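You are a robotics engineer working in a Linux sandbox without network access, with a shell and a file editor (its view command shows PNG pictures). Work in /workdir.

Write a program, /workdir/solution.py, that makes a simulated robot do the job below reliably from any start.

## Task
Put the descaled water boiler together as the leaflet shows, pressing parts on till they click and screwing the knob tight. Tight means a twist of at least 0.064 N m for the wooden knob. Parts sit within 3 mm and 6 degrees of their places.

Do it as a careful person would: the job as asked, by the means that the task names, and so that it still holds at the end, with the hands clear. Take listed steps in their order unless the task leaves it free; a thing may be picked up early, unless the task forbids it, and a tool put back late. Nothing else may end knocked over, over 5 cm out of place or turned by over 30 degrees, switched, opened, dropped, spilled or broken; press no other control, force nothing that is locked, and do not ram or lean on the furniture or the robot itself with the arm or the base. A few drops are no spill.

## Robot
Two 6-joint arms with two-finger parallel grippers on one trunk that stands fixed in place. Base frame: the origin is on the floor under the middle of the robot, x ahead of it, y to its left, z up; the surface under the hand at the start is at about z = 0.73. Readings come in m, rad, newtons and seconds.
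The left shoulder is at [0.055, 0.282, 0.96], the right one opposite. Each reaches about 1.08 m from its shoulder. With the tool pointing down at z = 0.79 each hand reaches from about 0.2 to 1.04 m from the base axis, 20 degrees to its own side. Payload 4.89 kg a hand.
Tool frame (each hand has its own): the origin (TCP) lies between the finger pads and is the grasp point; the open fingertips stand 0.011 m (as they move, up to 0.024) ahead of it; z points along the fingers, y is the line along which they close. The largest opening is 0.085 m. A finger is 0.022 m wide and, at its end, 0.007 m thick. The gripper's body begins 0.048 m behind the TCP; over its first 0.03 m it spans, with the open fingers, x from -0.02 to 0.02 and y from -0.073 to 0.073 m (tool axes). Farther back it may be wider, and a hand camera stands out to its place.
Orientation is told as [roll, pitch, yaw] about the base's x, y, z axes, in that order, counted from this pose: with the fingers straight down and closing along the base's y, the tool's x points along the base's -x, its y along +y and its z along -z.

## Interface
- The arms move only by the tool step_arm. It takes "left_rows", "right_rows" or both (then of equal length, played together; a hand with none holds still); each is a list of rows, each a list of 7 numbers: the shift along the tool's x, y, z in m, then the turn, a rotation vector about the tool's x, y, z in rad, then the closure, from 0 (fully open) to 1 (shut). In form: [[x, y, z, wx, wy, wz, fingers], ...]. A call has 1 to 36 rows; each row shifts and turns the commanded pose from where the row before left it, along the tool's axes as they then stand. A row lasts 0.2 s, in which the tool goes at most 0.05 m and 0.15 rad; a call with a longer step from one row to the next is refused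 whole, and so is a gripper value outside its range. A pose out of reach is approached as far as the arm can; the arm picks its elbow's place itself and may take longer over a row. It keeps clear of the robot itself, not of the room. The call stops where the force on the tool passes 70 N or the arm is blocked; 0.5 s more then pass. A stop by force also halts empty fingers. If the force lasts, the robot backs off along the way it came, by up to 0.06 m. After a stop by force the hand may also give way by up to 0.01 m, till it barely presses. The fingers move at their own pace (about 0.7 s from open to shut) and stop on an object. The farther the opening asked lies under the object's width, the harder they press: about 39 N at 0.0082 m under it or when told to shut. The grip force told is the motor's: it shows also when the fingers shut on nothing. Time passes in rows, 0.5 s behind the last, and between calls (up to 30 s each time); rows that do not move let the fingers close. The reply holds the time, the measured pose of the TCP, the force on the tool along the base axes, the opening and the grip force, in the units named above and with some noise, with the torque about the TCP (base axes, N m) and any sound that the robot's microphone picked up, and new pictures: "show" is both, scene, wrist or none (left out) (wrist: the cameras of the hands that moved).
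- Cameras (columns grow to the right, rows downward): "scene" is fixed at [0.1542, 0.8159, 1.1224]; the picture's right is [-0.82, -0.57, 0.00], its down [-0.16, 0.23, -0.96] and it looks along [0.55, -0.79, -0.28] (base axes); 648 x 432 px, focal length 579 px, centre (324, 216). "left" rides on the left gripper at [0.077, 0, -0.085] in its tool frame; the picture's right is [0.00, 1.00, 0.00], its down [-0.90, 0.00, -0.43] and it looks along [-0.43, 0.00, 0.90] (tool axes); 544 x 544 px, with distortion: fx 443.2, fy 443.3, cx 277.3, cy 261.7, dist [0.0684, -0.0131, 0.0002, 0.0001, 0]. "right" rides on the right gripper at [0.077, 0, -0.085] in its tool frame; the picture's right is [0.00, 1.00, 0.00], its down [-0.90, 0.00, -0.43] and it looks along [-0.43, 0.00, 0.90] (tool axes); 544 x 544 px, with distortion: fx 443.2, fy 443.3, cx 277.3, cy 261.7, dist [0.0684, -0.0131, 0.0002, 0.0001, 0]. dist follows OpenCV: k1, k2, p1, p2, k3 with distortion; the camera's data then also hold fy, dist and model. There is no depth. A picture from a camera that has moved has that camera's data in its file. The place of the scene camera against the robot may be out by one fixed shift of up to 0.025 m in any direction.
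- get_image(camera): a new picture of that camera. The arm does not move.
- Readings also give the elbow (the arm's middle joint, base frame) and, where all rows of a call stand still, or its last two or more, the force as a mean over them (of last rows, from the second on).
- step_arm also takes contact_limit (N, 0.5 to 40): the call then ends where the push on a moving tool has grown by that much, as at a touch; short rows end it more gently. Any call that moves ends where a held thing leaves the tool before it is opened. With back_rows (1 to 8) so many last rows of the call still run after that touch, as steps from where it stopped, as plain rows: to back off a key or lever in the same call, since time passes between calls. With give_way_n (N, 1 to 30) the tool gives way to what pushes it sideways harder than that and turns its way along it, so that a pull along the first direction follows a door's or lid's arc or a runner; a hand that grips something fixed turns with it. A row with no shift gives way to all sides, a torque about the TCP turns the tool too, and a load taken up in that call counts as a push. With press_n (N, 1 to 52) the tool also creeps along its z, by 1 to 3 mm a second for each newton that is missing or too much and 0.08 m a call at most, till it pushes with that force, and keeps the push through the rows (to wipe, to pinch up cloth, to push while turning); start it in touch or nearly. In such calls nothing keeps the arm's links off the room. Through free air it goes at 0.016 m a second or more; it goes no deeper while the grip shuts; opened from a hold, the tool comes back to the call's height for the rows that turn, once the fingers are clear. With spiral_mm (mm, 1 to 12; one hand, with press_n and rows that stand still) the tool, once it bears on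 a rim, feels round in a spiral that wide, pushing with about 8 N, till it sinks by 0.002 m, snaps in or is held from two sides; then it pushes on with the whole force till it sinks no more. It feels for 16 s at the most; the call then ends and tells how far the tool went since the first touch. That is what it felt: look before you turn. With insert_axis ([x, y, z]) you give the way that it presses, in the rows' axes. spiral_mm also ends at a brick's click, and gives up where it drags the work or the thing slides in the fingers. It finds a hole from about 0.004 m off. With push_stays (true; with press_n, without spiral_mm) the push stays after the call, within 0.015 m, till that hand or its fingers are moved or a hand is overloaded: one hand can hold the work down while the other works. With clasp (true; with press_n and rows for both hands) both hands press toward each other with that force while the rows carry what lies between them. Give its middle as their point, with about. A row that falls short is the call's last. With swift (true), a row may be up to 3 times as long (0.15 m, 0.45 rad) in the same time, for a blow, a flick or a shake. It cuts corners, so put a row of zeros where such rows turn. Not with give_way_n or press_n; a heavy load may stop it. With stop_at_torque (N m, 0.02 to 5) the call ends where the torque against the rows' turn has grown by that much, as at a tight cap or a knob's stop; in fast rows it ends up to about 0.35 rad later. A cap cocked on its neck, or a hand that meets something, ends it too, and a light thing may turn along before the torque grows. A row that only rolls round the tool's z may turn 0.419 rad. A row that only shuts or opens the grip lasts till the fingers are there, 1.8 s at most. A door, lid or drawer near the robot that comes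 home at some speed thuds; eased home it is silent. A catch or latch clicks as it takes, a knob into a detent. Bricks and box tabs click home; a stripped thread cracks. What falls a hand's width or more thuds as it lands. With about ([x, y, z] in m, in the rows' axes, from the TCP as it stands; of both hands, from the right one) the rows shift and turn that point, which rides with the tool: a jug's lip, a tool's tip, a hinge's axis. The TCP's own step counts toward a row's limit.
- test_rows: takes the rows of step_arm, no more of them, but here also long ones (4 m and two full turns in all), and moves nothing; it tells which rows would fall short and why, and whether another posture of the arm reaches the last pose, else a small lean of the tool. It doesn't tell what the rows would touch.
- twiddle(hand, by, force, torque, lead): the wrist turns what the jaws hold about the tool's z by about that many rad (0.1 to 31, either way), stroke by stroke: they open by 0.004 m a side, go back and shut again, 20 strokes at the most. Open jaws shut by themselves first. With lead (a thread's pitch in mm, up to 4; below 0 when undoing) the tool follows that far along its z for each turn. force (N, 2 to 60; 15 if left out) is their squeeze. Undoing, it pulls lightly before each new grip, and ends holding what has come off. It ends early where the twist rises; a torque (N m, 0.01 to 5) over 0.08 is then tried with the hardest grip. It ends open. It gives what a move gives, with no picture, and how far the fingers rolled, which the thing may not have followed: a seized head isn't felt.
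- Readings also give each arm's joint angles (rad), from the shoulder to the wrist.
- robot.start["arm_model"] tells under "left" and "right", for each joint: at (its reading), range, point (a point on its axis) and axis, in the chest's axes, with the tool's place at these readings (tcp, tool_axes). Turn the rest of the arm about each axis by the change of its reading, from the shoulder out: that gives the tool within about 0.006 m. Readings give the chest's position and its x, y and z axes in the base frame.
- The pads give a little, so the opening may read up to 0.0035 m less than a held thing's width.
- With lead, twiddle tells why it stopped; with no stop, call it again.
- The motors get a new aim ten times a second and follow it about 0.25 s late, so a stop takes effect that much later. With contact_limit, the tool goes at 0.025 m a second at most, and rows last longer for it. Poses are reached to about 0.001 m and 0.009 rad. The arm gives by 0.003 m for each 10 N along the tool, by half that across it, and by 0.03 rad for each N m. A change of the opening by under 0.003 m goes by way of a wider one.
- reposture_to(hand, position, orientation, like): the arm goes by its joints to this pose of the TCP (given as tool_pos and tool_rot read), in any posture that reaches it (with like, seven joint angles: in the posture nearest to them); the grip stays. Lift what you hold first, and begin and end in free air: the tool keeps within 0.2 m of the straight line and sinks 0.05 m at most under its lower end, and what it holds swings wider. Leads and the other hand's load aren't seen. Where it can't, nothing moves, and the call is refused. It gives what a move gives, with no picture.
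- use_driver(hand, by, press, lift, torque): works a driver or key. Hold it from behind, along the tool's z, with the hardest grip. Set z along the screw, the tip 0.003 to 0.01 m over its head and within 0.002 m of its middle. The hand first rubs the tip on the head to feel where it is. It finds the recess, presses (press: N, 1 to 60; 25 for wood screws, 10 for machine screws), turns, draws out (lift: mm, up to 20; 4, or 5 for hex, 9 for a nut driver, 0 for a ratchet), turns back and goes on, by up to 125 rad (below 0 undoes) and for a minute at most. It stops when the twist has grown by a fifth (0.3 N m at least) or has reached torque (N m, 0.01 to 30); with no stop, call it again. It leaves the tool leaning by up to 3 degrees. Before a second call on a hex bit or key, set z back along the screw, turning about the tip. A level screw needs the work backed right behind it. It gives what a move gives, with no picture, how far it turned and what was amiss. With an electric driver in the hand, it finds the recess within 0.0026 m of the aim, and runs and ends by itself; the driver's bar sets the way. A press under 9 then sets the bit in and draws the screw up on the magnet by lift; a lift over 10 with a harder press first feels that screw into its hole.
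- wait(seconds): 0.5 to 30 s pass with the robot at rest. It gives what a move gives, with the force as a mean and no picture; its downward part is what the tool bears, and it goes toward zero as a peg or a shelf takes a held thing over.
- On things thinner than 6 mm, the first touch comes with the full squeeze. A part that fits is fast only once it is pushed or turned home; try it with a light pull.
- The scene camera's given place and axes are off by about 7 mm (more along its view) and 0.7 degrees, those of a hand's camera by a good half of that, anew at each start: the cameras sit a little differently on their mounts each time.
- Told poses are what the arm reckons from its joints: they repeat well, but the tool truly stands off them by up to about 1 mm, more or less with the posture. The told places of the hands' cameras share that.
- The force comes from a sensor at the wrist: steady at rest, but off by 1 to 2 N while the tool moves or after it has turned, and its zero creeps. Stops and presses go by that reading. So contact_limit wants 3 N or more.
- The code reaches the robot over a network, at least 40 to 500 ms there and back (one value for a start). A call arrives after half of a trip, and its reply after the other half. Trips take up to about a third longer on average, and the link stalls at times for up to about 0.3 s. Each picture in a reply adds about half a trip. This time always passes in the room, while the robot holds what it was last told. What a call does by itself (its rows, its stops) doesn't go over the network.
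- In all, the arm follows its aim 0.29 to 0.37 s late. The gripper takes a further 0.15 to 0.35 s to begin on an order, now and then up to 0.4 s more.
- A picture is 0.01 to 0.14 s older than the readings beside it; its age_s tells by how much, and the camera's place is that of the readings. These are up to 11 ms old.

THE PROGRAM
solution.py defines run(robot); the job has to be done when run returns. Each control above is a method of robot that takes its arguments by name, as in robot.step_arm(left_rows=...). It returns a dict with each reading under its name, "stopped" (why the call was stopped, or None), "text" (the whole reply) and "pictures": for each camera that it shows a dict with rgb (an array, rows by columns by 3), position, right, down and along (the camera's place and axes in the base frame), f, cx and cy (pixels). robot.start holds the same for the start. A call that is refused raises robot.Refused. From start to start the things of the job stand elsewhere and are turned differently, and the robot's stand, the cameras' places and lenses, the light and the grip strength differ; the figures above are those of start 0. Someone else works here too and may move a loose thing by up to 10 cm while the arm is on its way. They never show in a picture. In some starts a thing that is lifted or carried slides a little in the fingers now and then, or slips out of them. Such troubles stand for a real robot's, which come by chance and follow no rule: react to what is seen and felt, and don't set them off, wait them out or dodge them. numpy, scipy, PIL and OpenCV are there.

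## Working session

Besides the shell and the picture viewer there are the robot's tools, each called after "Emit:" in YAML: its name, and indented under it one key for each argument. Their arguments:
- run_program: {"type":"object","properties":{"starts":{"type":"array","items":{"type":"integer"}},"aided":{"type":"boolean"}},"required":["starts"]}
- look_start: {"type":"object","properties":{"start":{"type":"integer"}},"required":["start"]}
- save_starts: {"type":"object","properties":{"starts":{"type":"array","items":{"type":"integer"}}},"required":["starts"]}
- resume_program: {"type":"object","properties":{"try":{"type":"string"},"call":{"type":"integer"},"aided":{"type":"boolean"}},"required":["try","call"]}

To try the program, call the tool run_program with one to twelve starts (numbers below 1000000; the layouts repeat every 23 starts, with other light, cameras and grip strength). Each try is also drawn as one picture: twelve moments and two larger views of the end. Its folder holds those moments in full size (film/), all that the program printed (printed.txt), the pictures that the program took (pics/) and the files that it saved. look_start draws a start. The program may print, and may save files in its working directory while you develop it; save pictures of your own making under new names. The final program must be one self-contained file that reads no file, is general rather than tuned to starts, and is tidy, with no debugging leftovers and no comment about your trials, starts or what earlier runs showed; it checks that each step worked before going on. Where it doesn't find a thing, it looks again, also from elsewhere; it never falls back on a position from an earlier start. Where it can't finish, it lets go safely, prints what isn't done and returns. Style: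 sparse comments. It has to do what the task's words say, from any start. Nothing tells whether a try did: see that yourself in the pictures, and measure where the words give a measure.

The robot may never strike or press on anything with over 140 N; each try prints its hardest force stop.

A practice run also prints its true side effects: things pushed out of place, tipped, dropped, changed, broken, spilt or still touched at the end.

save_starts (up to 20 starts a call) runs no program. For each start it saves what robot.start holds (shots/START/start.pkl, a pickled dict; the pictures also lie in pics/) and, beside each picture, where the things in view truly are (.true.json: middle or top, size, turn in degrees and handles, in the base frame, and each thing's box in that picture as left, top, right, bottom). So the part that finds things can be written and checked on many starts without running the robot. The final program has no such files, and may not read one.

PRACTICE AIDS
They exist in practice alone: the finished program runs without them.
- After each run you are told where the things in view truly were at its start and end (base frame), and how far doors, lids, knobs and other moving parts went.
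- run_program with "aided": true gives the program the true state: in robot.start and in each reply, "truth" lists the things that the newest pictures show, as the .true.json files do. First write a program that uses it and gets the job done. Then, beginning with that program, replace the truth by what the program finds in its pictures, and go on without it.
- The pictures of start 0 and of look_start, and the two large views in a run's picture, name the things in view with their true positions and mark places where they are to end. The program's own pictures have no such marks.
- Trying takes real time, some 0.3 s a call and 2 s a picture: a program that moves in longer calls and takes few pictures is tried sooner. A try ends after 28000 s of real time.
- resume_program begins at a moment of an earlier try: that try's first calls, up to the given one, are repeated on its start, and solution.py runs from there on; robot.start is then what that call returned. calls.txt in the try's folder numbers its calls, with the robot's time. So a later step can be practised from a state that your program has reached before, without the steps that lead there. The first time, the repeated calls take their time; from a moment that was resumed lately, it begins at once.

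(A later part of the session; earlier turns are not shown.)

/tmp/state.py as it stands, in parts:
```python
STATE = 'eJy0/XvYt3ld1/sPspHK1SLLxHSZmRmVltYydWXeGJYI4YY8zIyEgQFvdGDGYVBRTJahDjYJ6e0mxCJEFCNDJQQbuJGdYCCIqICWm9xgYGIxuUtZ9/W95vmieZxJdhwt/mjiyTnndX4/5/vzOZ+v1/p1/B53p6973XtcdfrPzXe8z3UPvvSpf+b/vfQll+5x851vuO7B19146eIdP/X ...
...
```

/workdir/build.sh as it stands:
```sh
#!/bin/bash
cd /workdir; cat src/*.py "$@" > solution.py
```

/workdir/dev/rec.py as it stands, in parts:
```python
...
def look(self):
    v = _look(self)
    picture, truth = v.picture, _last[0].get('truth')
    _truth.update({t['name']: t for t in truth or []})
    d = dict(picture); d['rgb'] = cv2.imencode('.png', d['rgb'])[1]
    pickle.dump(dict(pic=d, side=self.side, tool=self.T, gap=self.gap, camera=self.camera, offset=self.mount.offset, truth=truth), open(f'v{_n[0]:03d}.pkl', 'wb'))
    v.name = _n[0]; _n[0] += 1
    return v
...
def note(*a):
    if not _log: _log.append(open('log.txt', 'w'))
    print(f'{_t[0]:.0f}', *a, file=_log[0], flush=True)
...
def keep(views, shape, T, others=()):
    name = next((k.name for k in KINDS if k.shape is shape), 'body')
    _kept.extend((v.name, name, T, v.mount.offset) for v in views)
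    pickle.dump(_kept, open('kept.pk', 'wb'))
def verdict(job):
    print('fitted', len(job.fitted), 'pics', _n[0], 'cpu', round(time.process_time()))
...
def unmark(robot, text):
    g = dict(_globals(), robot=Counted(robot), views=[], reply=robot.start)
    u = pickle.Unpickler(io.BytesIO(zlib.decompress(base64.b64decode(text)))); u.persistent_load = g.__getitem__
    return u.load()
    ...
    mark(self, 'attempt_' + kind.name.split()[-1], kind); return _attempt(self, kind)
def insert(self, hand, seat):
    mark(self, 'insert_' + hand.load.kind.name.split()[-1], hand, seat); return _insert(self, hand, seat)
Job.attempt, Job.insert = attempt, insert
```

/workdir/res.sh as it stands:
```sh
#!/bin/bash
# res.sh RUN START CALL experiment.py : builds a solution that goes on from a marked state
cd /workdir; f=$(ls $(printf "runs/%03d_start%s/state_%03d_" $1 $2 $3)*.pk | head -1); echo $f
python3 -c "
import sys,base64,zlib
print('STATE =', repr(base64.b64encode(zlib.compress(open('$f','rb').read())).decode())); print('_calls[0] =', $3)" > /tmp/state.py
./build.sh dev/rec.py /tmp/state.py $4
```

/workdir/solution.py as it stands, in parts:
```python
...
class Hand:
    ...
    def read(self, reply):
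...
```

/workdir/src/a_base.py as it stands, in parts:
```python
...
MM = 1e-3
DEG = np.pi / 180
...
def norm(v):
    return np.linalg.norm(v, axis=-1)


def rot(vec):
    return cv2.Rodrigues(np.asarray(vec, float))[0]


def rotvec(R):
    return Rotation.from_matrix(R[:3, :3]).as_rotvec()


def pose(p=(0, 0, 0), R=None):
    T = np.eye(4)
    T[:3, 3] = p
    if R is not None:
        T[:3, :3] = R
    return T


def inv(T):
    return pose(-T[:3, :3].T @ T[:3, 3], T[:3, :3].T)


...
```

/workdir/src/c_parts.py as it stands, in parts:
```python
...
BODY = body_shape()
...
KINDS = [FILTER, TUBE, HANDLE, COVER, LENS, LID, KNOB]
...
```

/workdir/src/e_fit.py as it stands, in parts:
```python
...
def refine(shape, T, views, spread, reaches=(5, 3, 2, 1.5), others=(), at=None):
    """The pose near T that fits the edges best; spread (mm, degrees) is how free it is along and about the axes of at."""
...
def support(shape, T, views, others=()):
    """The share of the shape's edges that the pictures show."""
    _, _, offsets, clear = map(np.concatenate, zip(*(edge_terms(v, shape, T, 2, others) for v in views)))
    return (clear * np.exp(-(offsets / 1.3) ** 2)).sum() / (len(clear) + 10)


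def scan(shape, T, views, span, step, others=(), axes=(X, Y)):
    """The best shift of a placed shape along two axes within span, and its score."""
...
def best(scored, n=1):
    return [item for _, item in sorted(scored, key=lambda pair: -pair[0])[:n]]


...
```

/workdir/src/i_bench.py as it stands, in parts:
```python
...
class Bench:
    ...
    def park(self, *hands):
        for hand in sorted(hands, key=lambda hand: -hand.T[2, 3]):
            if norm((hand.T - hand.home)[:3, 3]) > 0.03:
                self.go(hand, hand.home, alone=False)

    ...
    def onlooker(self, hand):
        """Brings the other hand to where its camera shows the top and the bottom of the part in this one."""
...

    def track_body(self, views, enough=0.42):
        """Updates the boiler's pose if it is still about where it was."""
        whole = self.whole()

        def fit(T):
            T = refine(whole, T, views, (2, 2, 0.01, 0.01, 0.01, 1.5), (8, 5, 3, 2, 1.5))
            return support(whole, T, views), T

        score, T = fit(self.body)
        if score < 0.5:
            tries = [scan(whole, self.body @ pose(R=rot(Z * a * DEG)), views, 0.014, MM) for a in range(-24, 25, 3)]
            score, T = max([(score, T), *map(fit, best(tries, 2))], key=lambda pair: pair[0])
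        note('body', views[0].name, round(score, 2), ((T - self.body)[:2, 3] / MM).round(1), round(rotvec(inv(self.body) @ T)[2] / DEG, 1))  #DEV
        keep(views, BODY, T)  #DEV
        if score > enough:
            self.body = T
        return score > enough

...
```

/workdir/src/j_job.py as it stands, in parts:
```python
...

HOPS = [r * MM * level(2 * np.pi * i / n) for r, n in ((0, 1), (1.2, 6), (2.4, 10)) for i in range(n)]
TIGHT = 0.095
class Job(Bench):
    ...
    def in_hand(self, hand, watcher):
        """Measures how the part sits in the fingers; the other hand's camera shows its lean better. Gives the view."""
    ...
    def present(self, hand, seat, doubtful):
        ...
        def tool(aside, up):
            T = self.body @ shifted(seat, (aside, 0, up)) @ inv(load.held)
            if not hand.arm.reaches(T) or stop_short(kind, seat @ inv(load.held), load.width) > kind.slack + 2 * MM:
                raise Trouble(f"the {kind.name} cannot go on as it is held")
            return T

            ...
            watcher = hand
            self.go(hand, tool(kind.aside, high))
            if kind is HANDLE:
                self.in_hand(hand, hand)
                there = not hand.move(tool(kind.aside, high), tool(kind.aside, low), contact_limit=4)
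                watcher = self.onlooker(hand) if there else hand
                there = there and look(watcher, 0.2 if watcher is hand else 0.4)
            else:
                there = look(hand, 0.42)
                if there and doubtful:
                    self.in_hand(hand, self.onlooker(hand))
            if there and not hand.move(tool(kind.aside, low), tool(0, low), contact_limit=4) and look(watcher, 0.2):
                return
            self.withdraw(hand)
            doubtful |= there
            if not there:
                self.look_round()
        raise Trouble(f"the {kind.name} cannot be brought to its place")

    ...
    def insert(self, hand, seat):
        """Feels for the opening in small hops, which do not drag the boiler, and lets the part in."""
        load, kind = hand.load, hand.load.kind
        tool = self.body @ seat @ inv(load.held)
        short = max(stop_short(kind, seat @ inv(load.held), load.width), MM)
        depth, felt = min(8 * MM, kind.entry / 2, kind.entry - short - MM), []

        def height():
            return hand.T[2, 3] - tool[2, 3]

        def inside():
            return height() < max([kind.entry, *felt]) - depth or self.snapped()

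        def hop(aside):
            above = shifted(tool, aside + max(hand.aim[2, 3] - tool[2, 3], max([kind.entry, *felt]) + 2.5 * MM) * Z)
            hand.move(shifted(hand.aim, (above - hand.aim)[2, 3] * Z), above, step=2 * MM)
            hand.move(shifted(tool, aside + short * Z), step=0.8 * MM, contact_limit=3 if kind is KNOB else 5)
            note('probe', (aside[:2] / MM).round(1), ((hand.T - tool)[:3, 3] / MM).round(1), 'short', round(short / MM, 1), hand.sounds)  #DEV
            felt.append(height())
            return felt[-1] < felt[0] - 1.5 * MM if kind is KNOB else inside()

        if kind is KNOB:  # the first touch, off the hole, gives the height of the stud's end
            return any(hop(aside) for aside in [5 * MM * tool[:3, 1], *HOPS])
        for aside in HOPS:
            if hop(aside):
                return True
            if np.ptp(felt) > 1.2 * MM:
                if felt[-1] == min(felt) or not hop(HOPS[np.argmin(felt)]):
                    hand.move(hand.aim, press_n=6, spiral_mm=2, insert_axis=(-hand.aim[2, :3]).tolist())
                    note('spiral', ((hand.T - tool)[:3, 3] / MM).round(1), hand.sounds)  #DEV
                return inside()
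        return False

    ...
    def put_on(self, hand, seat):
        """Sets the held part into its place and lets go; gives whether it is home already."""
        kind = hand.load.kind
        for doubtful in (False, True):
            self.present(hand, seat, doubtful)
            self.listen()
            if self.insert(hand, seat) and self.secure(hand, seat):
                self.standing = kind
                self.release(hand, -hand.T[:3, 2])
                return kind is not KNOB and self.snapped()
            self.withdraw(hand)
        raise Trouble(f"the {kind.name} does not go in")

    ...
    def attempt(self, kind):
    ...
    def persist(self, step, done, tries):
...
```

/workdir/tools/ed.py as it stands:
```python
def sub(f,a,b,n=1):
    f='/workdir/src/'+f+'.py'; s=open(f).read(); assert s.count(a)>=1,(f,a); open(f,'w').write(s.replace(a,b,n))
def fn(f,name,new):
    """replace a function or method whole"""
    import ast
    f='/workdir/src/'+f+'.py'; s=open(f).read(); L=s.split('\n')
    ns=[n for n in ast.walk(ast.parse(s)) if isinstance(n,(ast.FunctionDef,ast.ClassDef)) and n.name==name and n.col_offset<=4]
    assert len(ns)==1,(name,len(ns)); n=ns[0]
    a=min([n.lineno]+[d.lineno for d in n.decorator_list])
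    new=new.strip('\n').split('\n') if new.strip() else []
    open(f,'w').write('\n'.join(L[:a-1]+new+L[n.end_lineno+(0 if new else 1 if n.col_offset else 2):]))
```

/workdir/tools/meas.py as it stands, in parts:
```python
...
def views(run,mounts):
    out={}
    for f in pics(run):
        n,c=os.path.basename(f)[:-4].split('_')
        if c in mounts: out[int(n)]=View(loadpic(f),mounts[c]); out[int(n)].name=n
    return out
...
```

```bash
cd /workdir && ./lg 35 145 | awk '/close handle/{f=1} /close lid/{f=0} f' | cut -c1-120; ./lg 34 141 | awk '/close handle/{f=1} /close switch/{f=0} f' | cut -c1-120 | tail -28
```

```text
248 close handle 38 [(0.53, 0.0), (0.47, 0.0)] 1 [ 0.6133 -0.0872  0.7496] [ -0.4  90.  -90. ] 
248 direct handle 2.36
248 plan ('right', array([128.1, -12.6,  91.8]), array([-0.02,  0.71, -0.71]), array([-0.71,  0.03, -0.71]), array([-0.7
258 hover 40 0.4 [ 0.3 -0.1]
268 in hand 41 0.39 [-1.3  0.1 -0.1] [-0.1 -0.1  0.3] 
281 aside 42 0.57 [-1.8  0.2  5. ] [0.1 2.7 0.1] 
281 body 42 0.59 [-0.4  0.5] -0.1
285 aside 43 0.59 [ 0.4 -0.6  0.3] [-0.1 -0.1 -0.1] 
285 body 43 0.6 [-0.1 -0.3] -0.0
292 probe [0. 0.] [-0.4  0.6 20.4] short 1.0 
296 probe [1.2 0. ] [ 1.   0.3 20.6] short 1.0 
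299 probe [0.6 1. ] [ 0.2  0.8 20.5] short 1.0 
302 probe [-0.6  1. ] [-0.3  1.4 21. ] short 1.0 
306 probe [-1.2  0. ] [-1.8  0.1 21.1] short 1.0 
309 probe [-0.6 -1. ] [-1.2 -0.6 20.9] short 1.0 
313 probe [ 0.6 -1. ] [ 0.4 -0.7 20.4] short 1.0 
317 probe [2.4 0. ] [ 1.8  0.1 20.5] short 1.0 
320 probe [1.9 1.4] [ 1.8  1.9 21.2] short 1.0 
324 probe [0.7 2.3] [ 0.9  2.4 20.7] short 1.0 
328 probe [-0.7  2.3] [-1.2  2.9 20.8] short 1.0 
331 probe [-1.9  1.4] [-2.6  1.3 20.6] short 1.0 
335 probe [-2.4  0. ] [-2.4  0.5 21. ] short 1.0 
339 probe [-1.9 -1.4] [-2.3 -1.2 20.7] short 1.0 
343 probe [-0.7 -2.3] [-0.4 -1.9 20.3] short 1.0 
346 probe [ 0.7 -2.3] [ 0.1 -2.1 20.3] short 1.0 
350 probe [ 1.9 -1.4] [ 1.6 -0.8 20.4] short 1.0 
360 in hand 44 0.45 [2.7 0.3 0.9] [-0.2  1.9  0.3] 
374 aside 45 0.62 [3.2 0.4 4.9] [ 0.1  1.4 -0.1] 
374 body 45 0.6 [0.3 0. ] 0.1
378 aside 46 0.57 [0.4 0.  0.5] [-0.1 -0.1 -0. ] 
378 body 46 0.59 [0.1 0. ] -0.1
386 probe [0. 0.] [-0.1 -0.2 15.5] short 1.0 
391 probe [1.2 0. ] [ 1.5 -0.7 14.1] short 1.0 
395 spiral [ 0.6 -0.4 -1.3] snap
411 close switch cover 47 [(0.49, 1.0), (0.45, 1.0)] 1 [ 0.6972 -0.3076  0.7391] -18.0 
411 direct switch cover 0.3
411 plan ('right', array([ 0. ,  0. , 32.4]), array([ 0.,  0., -1.]), array([-0., -0., -1.]), array([-0.31, -0.95,  0.  
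418 hover 49 0.43 [ 0.5 -0.9]
426 TROUBLE the switch cover slipped out of the fingers
434 boards ['[ 0.7045 -0.2398  0.73  ] 0.2', '[0.7045 0.3006 0.73  ] 0.3'] body 0.52 [ 0.6613 -0.0031  0.73  ] -137.1
496 close switch cover 68 [(0.44, 1.0), (0.42, 1.0)] 1 [ 0.6852 -0.2533  0.7379] [-138.2    4.6  -88.1] 
496 direct switch cover 0.32
496 plan ('right', array([ 0. ,  0. , 32.4]), array([ 0.,  0., -1.]), array([ 0.06,  0.05, -1.  ]), array([-0.72, -0.69,
502 hover 70 0.49 [ 0.4 -0.2]
511 in hand 71 0.48 [ 0.4 -0.1 -0.2] [-0.   0.4  0. ] 
511 body 71 0.5 [-0.1 -0.7] -0.1
513 in hand 72 0.51 [-0.1 -0.  -0. ] [-0.  -0.1  0.1] 
513 body 72 0.49 [0.2 0.1] 0.3
521 probe [0. 0.] [-0.6 -0.8  2.7] short 1.8 
528 body 73 0.7 [-0.2  0. ] -0.1
528 sits 73 0.33 [-0.  -0.5  1.7] 
534 push 8 1.2 snap
546 close lamp lens 74 [(0.6, 1.0), (0.57, 1.0)] 1 [ 0.8489 -0.3577  0.7301] -0.0 
546 direct lamp lens 0.66
546 plan ('right', array([ 1. ,  0. , 32.2]), array([ 0.,  0., -1.]), array([-0.,  0., -1.]), array([-1.,  0.,  0.]))
554 hover 76 0.66 [-0.6 -0.1]
562 in hand 77 0.48 [0.9 0.1 0.1] [0.  0.1 0. ] 
562 body 77 0.54 [0.1 0.3] -0.3
564 in hand 78 0.54 [0.7 0.  0.1] [ 0. -0.  0.] 
564 body 78 0.52 [0.1 0.3] 0.0
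570 probe [0. 0.] [-0.  -0.4  9.9] short 1.2 
574 probe [1.2 0. ] [ 1.7 -0.3  9.9] short 1.2 
578 probe [0.6 1. ] [ 0.2  1.1 10.1] short 1.2 
581 probe [-0.6  1. ] [-0.5  0.4 10. ] short 1.2 
585 probe [-1.2  0. ] [-0.9  0.4 10.2] short 1.2 
589 probe [-0.6 -1. ] [-0.3 -0.6  9.9] short 1.2 
592 probe [ 0.6 -1. ] [ 0.1 -0.8 10.1] short 1.2 
596 probe [2.4 0. ] [ 2.4 -0.1 10.1] short 1.2 
600 probe [1.9 1.4] [ 2.3  1.5 10.3] short 1.2 
603 probe [0.7 2.3] [ 0.6  2.3 10. ] short 1.2 
607 probe [-0.7  2.3] [-0.9  2.2 10.2] short 1.2 
610 probe [-1.9  1.4] [-1.4  1.5 10.3] short 1.2 
616 probe [-2.4  0. ] [-3.  -1.1  2.4] short 1.2 snap
296 aside 48 0.61 [ 0.  -0.   0.6] [-0.1 -0.4  0. ] 
296 body 48 0.68 [0.1 0.1] -0.1
304 probe [0. 0.] [ 0.8  0.  16. ] short 1.0 
308 probe [1.2 0. ] [ 2.2 -0.4 16.4] short 1.0 
312 probe [0.6 1. ] [ 0.4  1.3 16.1] short 1.0 
316 probe [-0.6  1. ] [-0.5  0.9 16.3] short 1.0 
320 probe [-1.2  0. ] [-0.5 -0.7 16.5] short 1.0 
325 probe [-0.6 -1. ] [ 0.1 -0.8 16.1] short 1.0 
329 probe [ 0.6 -1. ] [ 1.3 -0.9 16.4] short 1.0 
333 probe [2.4 0. ] [ 2.2 -0.1 16.5] short 1.0 
337 probe [1.9 1.4] [ 2.7  1.  16.5] short 1.0 
341 probe [0.7 2.3] [ 1.   2.3 16.4] short 1.0 
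345 probe [-0.7  2.3] [-0.4  2.1 16.2] short 1.0 
349 probe [-1.9  1.4] [-1.3  1.4 16.3] short 1.0 
353 probe [-2.4  0. ] [-2.4 -0.6 16.4] short 1.0 
357 probe [-1.9 -1.4] [-1.7 -1.6 16.5] short 1.0 
361 probe [-0.7 -2.3] [ 0.3 -2.  16.4] short 1.0 
365 probe [ 0.7 -2.3] [ 0.8 -2.6 16.6] short 1.0 
369 probe [ 1.9 -1.4] [ 2.3 -1.3 16.4] short 1.0 
377 in hand 49 0.41 [ 0.1 -0.2 -0.3] [-0.2  1.1  0.2] 
388 aside 50 0.67 [ 1.3  0.2 -1. ] [-0.   0.7 -0.1] 
388 body 50 0.66 [-0.3  0.1] 0.1
392 aside 51 0.7 [ 0.1  0.3 -0.2] [-0.   0.  -0.1] 
392 body 51 0.68 [-0.2  0.2] -0.1
402 probe [0. 0.] [ 0.4 -0.1  0.6] short 1.0 
413 body 52 0.71 [ 0.9 -1.7] -0.1
413 sits 52 0.65 [-0.9 -0.5  2.5] 
420 push 8 -0.7 snap
```

```bash
cd /workdir && cp -r src /tmp/src_035 && cat > /tmp/e.py <<'EOF'
from ed import *
fn('i_bench','track_body','''
    def track_body(self, views, enough=0.45):
        """Updates the boiler's pose if it is still about where it was; less will do to show that it has not moved."""
        whole = self.whole()

        def fit(T):
            T = refine(whole, T, views, (2, 2, 0.01, 0.01, 0.01, 1.5), (8, 5, 3, 2, 1.5))
            moved = inv(self.body) @ T
            still = norm(moved[:3, 3]) < 3 * MM and norm(rotvec(moved)) < 2 * DEG
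            return support(whole, T, views), T, still

        score, T, still = fit(self.body)
        if score < 0.5:
            tries = [scan(whole, self.body @ pose(R=rot(Z * a * DEG)), views, 0.014, MM) for a in range(-24, 25, 3)]
            score, T, still = max([(score, T, still), *map(fit, best(tries, 2))], key=lambda found: found[0])
        note('body', views[0].name, round(score, 2), ((T - self.body)[:2, 3] / MM).round(1), round(rotvec(inv(self.body) @ T)[2] / DEG, 1))  #DEV
        keep(views, BODY, T)  #DEV
        if there := score > enough * (0.78 if still else 1):
            self.body = T
        return there
''')
sub('j_job','''                there = look(hand, 0.42)
                if there and doubtful:
                    self.in_hand(hand, self.onlooker(hand))
''','''                there = look(hand, 0.46)
                if doubtful or not there:
                    there = look(self.onlooker(hand), 0.46) or there
''')
sub('j_job','((0, 1), (1.2, 6), (2.4, 10))','((0, 1), (1.2, 6), (2.4, 10), (3.6, 15))')
sub('j_job','''    def insert(self, hand, seat):
''','''    def insert(self, hand, seat, reach):
''')
sub('j_job','''        depth, felt = min(8 * MM, kind.entry / 2, kind.entry - short - MM), []
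''','''        depth = min(8 * MM, kind.entry / 2, kind.entry - short - MM)
        hops, felt = [aside for aside in HOPS if norm(aside) < reach], []
''')
sub('j_job','[5 * MM * tool[:3, 1], *HOPS])\n        for aside in HOPS:','[5 * MM * tool[:3, 1], *hops])\n        for aside in hops:')
sub('j_job','hop(HOPS[np.argmin(felt)])','hop(hops[np.argmin(felt)])')
sub('j_job','''        for doubtful in (False, True):
''','''        for doubtful, reach in ((False, 3 * MM), (True, 4 * MM)):
''')
sub('j_job','self.insert(hand, seat) and','self.insert(hand, seat, reach) and')
EOF
./py /tmp/e.py && sed -i 's/^def insert(self, hand, seat):/def insert(self, hand, seat, reach=0.003):/; s/return _insert(self, hand, seat)/return _insert(self, hand, seat, reach)/' dev/rec.py && python3 - <<'EOF'
import glob,re,numpy as np
# scores of see_body / check_body / onlooker
import collections
S=collections.defaultdict(list)
for d in sorted(glob.glob('/workdir/runs/03[1345]_start*')):
    L=[l for l in open(d+'/log.txt') if '  mv' not in l and ' spot ' not in l]
    for i,l in enumerate(L):
        m=re.match(r'\d+ body (\d+) ([\d.]+) \[(.*)\] (.*)',l)
        if m and i+1<len(L):
            dd=np.linalg.norm([float(x) for x in m[3].split()])
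            key='sits' if L[i+1].split()[1]=='sits' else L[i-1].split()[1]
            S[key].append((float(m[2]),round(float(dd),1),float(m[4])))
for k,v in S.items(): print(k,len(v),sorted(v)[:7])
EOF
```

```text
boards 39 [(0.42, 0.6, -0.6), (0.44, 0.4, -0.6), (0.45, 1.2, 0.2), (0.46, 1.4, -0.1), (0.47, 0.5, -0.4), (0.48, 0.4, -0.1), (0.48, 0.6, 0.1)]
body 53 [(0.12, 17.2, 24.5), (0.15, 9.9, -18.1), (0.47, 0.4, -0.4), (0.47, 1.6, -0.2), (0.48, 0.3, 0.6), (0.55, 0.2, 0.3), (0.58, 0.1, 0.5)]
arrange 22 [(0.15, 16.6, 23.5), (0.53, 0.5, 0.1), (0.54, 0.1, 0.0), (0.56, 0.7, 0.3), (0.57, 0.3, 0.0), (0.58, 0.4, -0.1), (0.59, 0.6, 0.0)]
in 375 [(0.39, 0.3, -0.1), (0.39, 0.4, -0.6), (0.41, 1.1, -0.0), (0.41, 1.5, -0.1), (0.42, 0.2, -0.2), (0.42, 1.2, -0.2), (0.43, 0.1, 0.0)]
sits 169 [(0.51, 0.1, -0.2), (0.51, 0.3, -0.0), (0.52, 0.2, 0.0), (0.52, 0.3, 0.1), (0.52, 0.4, 0.0), (0.53, 0.2, -0.2), (0.53, 0.3, 0.1)]
aside 68 [(0.58, 0.3, 0.0), (0.58, 0.4, 0.2), (0.59, 0.1, -0.1), (0.59, 0.1, -0.0), (0.59, 0.6, -0.1), (0.6, 0.3, -0.0), (0.6, 0.3, 0.1)]
close 2 [(0.55, 0.7, -0.0), (0.56, 0.5, -0.0)]
```

```bash
cd /workdir && sed -i 's/def track_body(self, views, enough=0.45)/def track_body(self, views, enough=0.42)/' src/i_bench.py && python3 - <<'EOF'
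import glob,re,numpy as np,collections
S=collections.defaultdict(list)
for d in sorted(glob.glob('/workdir/runs/03[1345]_start*')):
    L=[l for l in open(d+'/log.txt') if '  mv' not in l]
    spots={}; nb=0; started=False
    for i,l in enumerate(L):
        w=l.split()
        if w[1]=='pads': S['pads'].append((float(w[2]),d[-3:]))
        if w[1]=='boards': nb+=1; S['findbody'].append((float(re.search(r'body ([\d.]+)',l)[1]),d[-3:]))
        if w[1]=='spot' and nb==1 and not started: spots[w[2]]=max(spots.get(w[2],0),float(w[-2]))
        if w[1]=='close':
            started=True
            k=w[2]; m=re.search(r'\[\(([\d.]+),.*?\)\] ([\d.]+) ',l); sc=float(m[1]); col=float(m[2])
            if L[i+1].split()[1]=='direct': S['close '+k].append((round(sc*col,2),d[-3:]))
            else: S['closeREJ '+k].append((-round(sc*col,2),d[-3:]))
        if w[1]=='hover': S['hover '+k].append((round(float(w[3])/sc,2),d[-3:]))
    for k,v in spots.items(): S['spot '+k].append((v,d[-3:]))
for k,v in sorted(S.items()): print(k,len(v),' '.join(f'{a}({b})' for a,b in sorted(v)[:7]))
EOF
```

```text
close handle 38 0.51(128) 0.52(130) 0.52(146) 0.53(145) 0.54(131) 0.54(133) 0.54(149)
close knob 41 0.53(121) 0.57(129) 0.58(129) 0.59(137) 0.59(144) 0.6(121) 0.6(127)
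close lamp 34 0.56(139) 0.6(145) 0.61(119) 0.63(122) 0.65(124) 0.65(140) 0.65(143)
close lid 35 0.68(148) 0.69(127) 0.69(136) 0.7(129) 0.7(135) 0.7(137) 0.71(150)
close scale 43 0.51(145) 0.56(130) 0.6(122) 0.61(138) 0.64(129) 0.64(133) 0.64(142)
close steam 31 0.64(135) 0.69(139) 0.71(134) 0.73(124) 0.73(129) 0.74(126) 0.76(132)
close switch 36 0.41(149) 0.43(124) 0.43(150) 0.44(145) 0.44(146) 0.46(133) 0.46(134)
closeREJ handle 1 -0.12(136)
closeREJ lamp 1 -0.0(139)
closeREJ lid 5 -0.31(146) -0.3(146) -0.3(146) -0.21(146) -0.21(146)
closeREJ scale 4 -0.44(138) -0.11(123) -0.06(123) -0.06(123)
closeREJ switch 23 -0.47(133) -0.46(124) -0.45(124) -0.45(124) -0.45(124) -0.45(133) -0.44(124)
findbody 56 0.51(132) 0.52(129) 0.52(145) 0.53(146) 0.54(133) 0.54(146) 0.54(146)
hover handle 38 0.05(136) 0.7(122) 0.7(131) 0.73(137) 0.74(144) 0.75(145) 0.76(136)
hover knob 41 0.8(137) 0.84(129) 0.88(127) 0.88(144) 0.89(144) 0.9(143) 0.9(147)
hover lamp 34 0.12(139) 0.78(148) 0.8(125) 0.8(146) 0.82(126) 0.85(128) 0.85(130)
hover lid 35 0.87(120) 0.89(122) 0.89(126) 0.89(146) 0.89(146) 0.9(130) 0.91(133)
hover scale 43 0.6(126) 0.64(150) 0.68(120) 0.7(137) 0.72(143) 0.74(119) 0.8(139)
hover steam 31 0.82(144) 0.84(140) 0.85(136) 0.85(150) 0.86(122) 0.87(125) 0.87(133)
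hover switch 36 0.22(129) 0.75(126) 0.75(131) 0.75(135) 0.79(128) 0.82(122) 0.83(141)
pads 64 0.75(145) 0.76(129) 0.76(146) 0.78(138) 0.78(149) 0.79(130) 0.79(145)
spot handle 32 0.51(150) 0.53(122) 0.53(141) 0.54(129) 0.54(140) 0.54(148) 0.55(125)
spot knob 32 0.57(129) 0.59(133) 0.63(135) 0.63(144) 0.64(143) 0.65(137) 0.66(132)
spot lamp 32 0.56(149) 0.6(136) 0.63(148) 0.66(130) 0.66(150) 0.67(127) 0.69(125)
spot lid 32 0.56(143) 0.58(127) 0.62(133) 0.62(145) 0.62(150) 0.64(136) 0.65(120)
spot scale 32 0.57(140) 0.62(137) 0.62(144) 0.63(120) 0.64(122) 0.64(143) 0.64(146)
spot steam 32 0.6(137) 0.6(143) 0.61(133) 0.64(139) 0.66(135) 0.66(145) 0.67(144)
spot switch 32 0.4(146) 0.54(150) 0.55(124) 0.55(134) 0.55(137) 0.55(140) 0.55(147)
```

```bash
cd /workdir; cat dev/exp.py; grep -n "def track_body" -A3 src/i_bench.py; grep -n "reach" src/j_job.py dev/rec.py
```

```text
def variants(job, hand, tag):
    start, inward = hand.aim, job.body[:3, 0]
    for off in (0, 1.5):
        quick, still = [], []
        for side in (-1, 1):
            hand.move(*[shifted(start, off * MM * inward) @ pose(side * 2.2 * MM * Y)] * 4, step=1.2 * MM)
            quick.append(hand.force @ start[:3, 1])
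            hand.move(*[hand.aim] * 4)
            still.append(hand.force @ start[:3, 1])
        fx = hand.force @ inward
        hand.move(*[start] * 3, step=1.2 * MM)
        print(tag, off, 'quick', round(quick[0] - quick[1], 1), 'still', round(still[0] - still[1], 1), 'fx', round(fx, 1), round(hand.force @ inward, 1))
def put_on(self, hand, seat):
    self.present(hand, seat, False)
    a = hand.load.held
    self.present(hand, seat, True)
    D = inv(a) @ hand.load.held
    print('onlooker moved bottom by', (D[:3, 3] / MM).round(1), (rotvec(D) / DEG).round(1))
    ok = self.insert(hand, seat)
    print('insert', ok)
    variants(self, hand, 'in ')
    low = hand.aim
    self.withdraw(hand)
    self.track_body([self.in_hand(hand, hand)], 0.2)
    tool = self.body @ seat @ inv(hand.load.held)
    inward = self.body[:3, 0]
    low = shifted(tool, (low - tool)[2, 3] * Z)
    hand.move(shifted(low, 0.02 * Z + 0.011 * inward), shifted(low, 0.011 * inward), contact_limit=4)
    hand.move(shifted(low, 0.004 * inward), step=0.3 * MM, contact_limit=3)
    print('outside at', ((hand.T - low)[:3, 3] @ inward / MM).round(1), hand.force @ inward)
    hand.move(shifted(hand.aim, -0.5 * MM * inward))
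    variants(self, hand, 'out')
    raise Lost('test')
Job.put_on = put_on
186:    def track_body(self, views, enough=0.42):
187-        """Updates the boiler's pose if it is still about where it was; less will do to show that it has not moved."""
188-        whole = self.whole()
189-
src/j_job.py:171:            if not hand.arm.reaches(T) or stop_short(kind, seat @ inv(load.held), load.width) > kind.slack + 2 * MM:
src/j_job.py:207:    def insert(self, hand, seat, reach):
src/j_job.py:213:        hops, felt = [aside for aside in HOPS if norm(aside) < reach], []
src/j_job.py:339:        for doubtful, reach in ((False, 3 * MM), (True, 4 * MM)):
src/j_job.py:342:            if self.insert(hand, seat, reach) and self.secure(hand, seat):
dev/rec.py:60:def insert(self, hand, seat, reach=0.003):
dev/rec.py:61:    mark(self, 'insert_' + hand.load.kind.name.split()[-1], hand, seat); return _insert(self, hand, seat, reach)
```

```bash
cd /workdir && cat > dev/exp.py <<'EOF'
_present, _track = Job.present, Bench.track_body
_fail = [False]
def present(self, hand, seat, doubtful):
    _fail[0] = True
    return _present(self, hand, seat, doubtful)
def track_body(self, views, enough=0.42):
    if _fail[0]:
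        _fail[0] = False
        return _track(self, views, 2)
    return _track(self, views, enough)
Job.present, Bench.track_body = present, track_body
def run(robot):
    job, (kind,) = unmark(robot, STATE)
    for kind in KINDS[KINDS.index(kind):]:
        job.persist(lambda: job.attempt(kind), lambda: kind in job.fitted, 10)
    job.park(*job.hands)
    verdict(job)
EOF
./res.sh 35 146 247 dev/exp.py
```

```text
runs/035_start146/state_247_attempt_lid.pk
```

Emit:
resume_program:
  try: "035_start146"
  call: 247

```text
start 146: the program ran to its end; ended at 945 s after 108 calls; force stops 0; side effects: none; picture: runs/036_start146/film.png
truly, at the start (base frame, m): water boiler body middle [0.597, -0.032, 0.8], turned -14.0 degrees; scale filter middle [0.62, 0.169, 0.742], turned 155.0 degrees; steam tube middle [0.479, 0.129, 0.789], turned -88.0 degrees; water boiler handle middle [0.564, -0.227, 0.75], turned -91.0 degrees; switch cover middle [0.419, -0.279, 0.738], turned 87.0 degrees; lamp lens middle [0.601, -0.307, 0.748], turned -56.0 degrees; water boiler lid middle [0.441, 0.301, 0.756], turned 139.0 degrees; wooden knob middle [0.7, 0.105, 0.741], turned -158.0 degrees; boiler handle board middle [0.579, -0.279, 0.738], turned -91.0 degrees; boiler lid board middle [0.545, 0.222, 0.744], turned -88.0 degrees; cup middle [0.814, -0.167, 0.767], turned -86.0 degrees; saucer middle [0.813, -0.15, 0.741], turned -90.0 degrees; kettle lid middle [0.94, -0.356, 0.924], turned to -0.0 degrees (shut 0.0, open 82.0); silver sachet middle [0.783, -0.005, 0.733]
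truly, at the end (base frame, m): water boiler body middle [0.598, -0.032, 0.8], turned -15.0 degrees; water boiler handle middle [0.693, -0.057, 0.807], turned -15.0 degrees; switch cover middle [0.699, -0.059, 0.872], turned -15.0 degrees; lamp lens middle [0.67, -0.051, 0.872], turned -71.0 degrees; water boiler lid middle [0.596, -0.031, 0.882], turned 120.0 degrees; wooden knob middle [0.596, -0.031, 0.903], turned -166.0 degrees
truly, parts that move: kettle lid turns from 0 (shut) to 82 (open) degrees: -0 at the start, -0 to -0 on the way, -0 at the end; kettle switch turns from 0 (shut) to 14 (open) degrees: 0 at the start, 0 to 0 on the way, 0 at the end
trying again: the lid slipped out of the fingers
fitted 7 pics 36 cpu 38
```

```bash
cd /workdir && ./lg 36 146 | cut -c1-150; W=170 ./lg 36 146 580 620
```

```text
581 close lid 0 [(0.75, 1.0), (0.71, 1.0)] 1 [0.4407 0.3008 0.7371] 0.0 
581 direct lid 0.46
581 plan ('left', array([ 0. ,  0. , 43.3]), array([ 0.,  0., -1.]), array([-0.,  0., -1.]), array([-1., -0.,  0.]))
587 hover 2 0.67 [-0.  -0.2]
593 TROUBLE the lid slipped out of the fingers
599 boards ['[0.5425 0.2212 0.73  ] 2.2', '[ 0.5795 -0.2794  0.73  ] -1.0'] body 0.54 [ 0.5962 -0.0323  0.73  ] -14.2
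660 close lid 21 [(0.73, 1.0), (0.67, 1.0)] 1 [0.4408 0.2973 0.7374] 0.0 
660 direct lid 0.45
660 plan ('left', array([ 0. ,  0. , 43.3]), array([ 0.,  0., -1.]), array([-0.,  0., -1.]), array([-1., -0.,  0.]))
667 hover 23 0.66 [ 0.  -0.1]
676 in hand 24 0.62 [-0.2 -0.1  0.2] [0.  0.2 0. ] 
676 body 24 0.44 [-0.9  0.8] -0.2
682 aside 25 0.68 [-1.3 -0.  -0.1] [ 0.   0.1 -0. ] 
682 body 25 0.59 [ 0.3 -0.6] -0.0
686 in hand 26 0.65 [1.3 0.1 0.1] [ 0.  -0.1  0. ] 
686 body 26 0.45 [-1.1  1.3] -0.2
693 probe [0. 0.] [0.2 0.2 1. ] short 1.0 
695 push 8 0.3 
698 push 20 -0.9 snap
714 close knob 27 [(0.63, 1.0), (0.62, 1.0)] 1 [0.6996 0.1051 0.7289] 0.0 
714 direct knob 0.07
714 plan ('left', array([ 0. ,  0. , 32.9]), array([ 0.,  0., -1.]), array([ 0.,  0., -1.]), array([-1., -0., -0.]))
721 hover 29 0.67 [ 0.1 -0. ]
729 in hand 30 0.54 [ 0.1 -0.  -0.1] [ 0.  -0.2  0. ] 
729 body 30 0.59 [ 0.3 -0.4] 0.2
734 aside 31 0.59 [-1.6  0.1 -1.7] [ 0.   1.8 -0. ] 
734 body 31 0.63 [ 1.7 -0.8] 0.4
738 in hand 32 0.43 [ 1.9 -0.   0.6] [-0.   0.1  0. ] 
738 body 32 0.52 [-1.2  0.5] -0.3
744 probe [1.2 4.8] [1.7 4.8 9.2] short 1.0 
748 probe [0. 0.] [-0.6  0.3  6.5] short 1.0 
763 body 33 0.55 [0.2 0.4] -0.6
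763 sits 33 0.52 [-0.  -0.   5.8] 
766 twiddle [  0.0121   0.2372 194.2997]  12.497 
766 body 34 0.49 [0.3 0.2] -0.1
766 sits 34 0.54 [ 0.1 -0.   3.2] 
821 twiddle [ -0.0323  -0.0618 194.7999]  12.497 
821 body 35 0.5 [-0.2 -0.2] -0.2
821 sits 35 0.53 [-0.   0.   1.2] 
876 twiddle [  0.097    0.4529 196.0001] the twist at the wrist rose to the torque asked for 10.507 
936 twist [0.08, 0.08, 0.09] [-0.02, -0.02, -0.02] 
581    mv l 17  [0.4398 0.3008 0.8707] err [ 0.4  0.6 -0.1] 5 F [1. 1. 0.] gap 85.1  
581 close lid 0 [(0.75, 1.0), (0.71, 1.0)] 1 [0.4407 0.3008 0.7371] 0.0 
581 direct lid 0.46
581 plan ('left', array([ 0. ,  0. , 43.3]), array([ 0.,  0., -1.]), array([-0.,  0., -1.]), array([-1., -0.,  0.]))
587    mv l 11  [0.441  0.3008 0.8102] err [ 0.3  0.  -0.3] 3 F [0. 1. 0.] gap 36.8  
587 hover 2 0.67 [-0.  -0.2]
590    mv l 2 5 [0.4405 0.3007 0.7803] err [-0.1  0.2 -0.2] 5 F [ 0.  0. -1.] gap 36.8  
591    mv l 1  [0.4404 0.3007 0.7803] err [-0.2  0.1 -0.1] 7 F [ 0.  1. -0.] gap 27.6  
593    mv l 3  [0.4405 0.3008 0.8149] err [-0.   0.2 -0.5] 4 F [ 0.  0. -1.] gap 0.0  
593 TROUBLE the lid slipped out of the fingers
594    mv l 1  [0.4406 0.3008 0.8149] err [ 0.1  0.1 -0.3] 3 F [-0.  0. -0.] gap 9.9  
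595    mv l 3  [0.4407 0.3009 0.8504] err [0.2 0.2 0.3] 2 F [ 0.  0. -0.] gap 9.9  
599    mv l 12  [0.4002 0.5398 1.08  ] err [ 0.2 -0.2  0. ] 3 F [-0.  0. -0.] gap 9.9  
599 boards ['[0.5425 0.2212 0.73  ] 2.2', '[ 0.5795 -0.2794  0.73  ] -1.0'] body 0.54 [ 0.5962 -0.0323  0.73  ] -14.2
```

```bash
cd /workdir && for d in runs/0*_start*; do [ -f $d/log.txt ] && grep -B1 "TROUBLE.*slipped" $d/log.txt | grep -v '^--' | paste - - | awk -v d=${d##runs/} '{print d, $0}' | sed 's/(left hand)//; s/(right hand)//; s/the held thing left the tool; the commanded//; s/F \[[^]]*\]//; s/slipped out of the fingers//' | cut -c1-190; done
```

```text
021_start0 127    mv l 29  [0.5119 0.3991 0.9189] err [  0.6  -9.7 133.2] 107  gap 0.0 row 27 :   thud	127 TROUBLE the scale filter 
021_start0 655    mv l 13  [0.6881 0.0503 0.9429] err [-0.8 -1.2 -0.6] 4  gap 0.0 row 13 :   	655 TROUBLE the lid 
021_start17 874    mv l 3  [0.6888 0.1834 0.8048] err [ 0.5  0.6 -0.4] 2  gap 5.9  	874 TROUBLE the knob 
021_start35 110    mv l 17  [0.7033 0.196  0.8122] err [ 129.7 -143.5   14.1] 1405  gap 0.0 row 2 :  p 	110 TROUBLE the scale filter 
021_start38 593    mv l 17  [0.8342 0.2997 0.9508] err [194.2  18.4 152.6] 812  gap 0.0 row 7 :  p 	593 TROUBLE the lid 
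021_start38 682    mv l 3  [0.8892 0.2894 0.8109] err [-0.3  0.1 -0.7] 2  gap 0.0  	682 TROUBLE the lid 
023_start29 228    mv l 13  [0.7093 0.3474 0.9268] err [ 48.8 -31.5 128.4] 181  gap 0.0 row 10 :   thud	228 TROUBLE the scale filter 
024_start42 502    mv l 3  [0.8331 0.2843 0.8156] err [ 0.3 -0.   0.1] 1  gap 0.0 row 3 :  p 	502 TROUBLE the lid 
024_start44 618    mv l 15  [0.8146 0.2534 0.9431] err [ 74.4 126.8   0.1] 424  gap 0.0 row 12 :   thud	618 TROUBLE the lid 
024_start46 117    mv l 29  [0.5076 0.4092 0.7915] err [1.1 1.  5.1] 4  gap 28.1 row 29 :   	117 TROUBLE the scale filter 
024_start61 546    mv l 14  [0.7136 0.1262 0.9407] err [  6.3 191.2  -2.7] 348  gap 0.0 row 10 :   	546 TROUBLE the lid 
025_start100 136    mv r 29  [0.599  0.155  0.9269] err [ 50.  175.2 -29.6] 2806  gap 0.0 row 9 :   thud	136 TROUBLE the scale filter 
028_start109 401    mv r 27  [ 0.6365 -0.2475  0.9894] err [ 120.9 -577.9  155.7] 1649  gap 0.0 row 8 :   thud	401 TROUBLE the lid 
028_start109 618    mv l 13  [ 0.6257 -0.0043  0.9483] err [2.9 3.9 0.6] 41  gap 0.0 row 13 :   thud	618 TROUBLE the knob 
029_start109 263    mv l 15  [0.7158 0.2001 0.828 ] err [ 171.8 -202.    19. ] 1117  gap 0.0 row 2 :  p 	263 TROUBLE the lid 
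030_start114 3132    mv l 27  [0.683  0.3486 0.9105] err [ 74.7 350.2 -20.8] 2919  gap 0.0 row 7 :  p thud, thud	3132 TROUBLE the lamp lens 
032_start123 127    mv r 28  [0.5993 0.1394 0.9283] err [ 48.9 160.2 -29.3] 2552  gap 0.0 row 11 :  thud	127 TROUBLE the scale filter 
033_start129 559    mv l 11  [ 0.5069 -0.0574  0.9408] err [ -85.  -129.7  -20.9] 225  gap 0.0 row 7 :  p 	559 TROUBLE the knob 
035_start145 426    mv r 19  [ 0.6583 -0.1899  0.9241] err [  74.3 -114.8   -8.3] 1066  gap 0.0 row 12 :  thud	426 TROUBLE the switch cover 
035_start146 337    mv r 3  [ 0.4137 -0.2782  0.7916] err [-0.1  0.1  0.1] 2  gap 0.0  	337 TROUBLE the switch cover 
035_start146 593    mv l 3  [0.4404 0.3008 0.8153] err [-0.   0.2 -0.3] 4  gap 0.0  	593 TROUBLE the lid 
035_start146 813    mv l 20  [0.6066 0.034  0.977 ] err [10.3 66.8 32. ] 26  gap 0.0 row 19 :   thud	813 TROUBLE the lid 
035_start146 895    mv l 10  [0.6067 0.1513 0.8312] err [  11.4  183.1 -112.1] 14  gap 0.0 row 3 :  p 	895 TROUBLE the lid 
035_start146 990    mv l 23  [0.5161 0.4569 1.0773] err [116.1 -83.1  -2.7] 75  gap 0.0 row 18 :   thud, thud, thud	990 TROUBLE the lid 
036_start146 593    mv l 3  [0.4405 0.3008 0.8149] err [-0.   0.2 -0.5] 4  gap 0.0  	593 TROUBLE the lid 
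```

```bash
cd /workdir && ./build.sh dev/rec.py && python3 -c "import ast;ast.parse(open('solution.py').read())" && df -h /workdir | tail -1
```

```text
/dev/vda        252G   11G   71G  14% /
```

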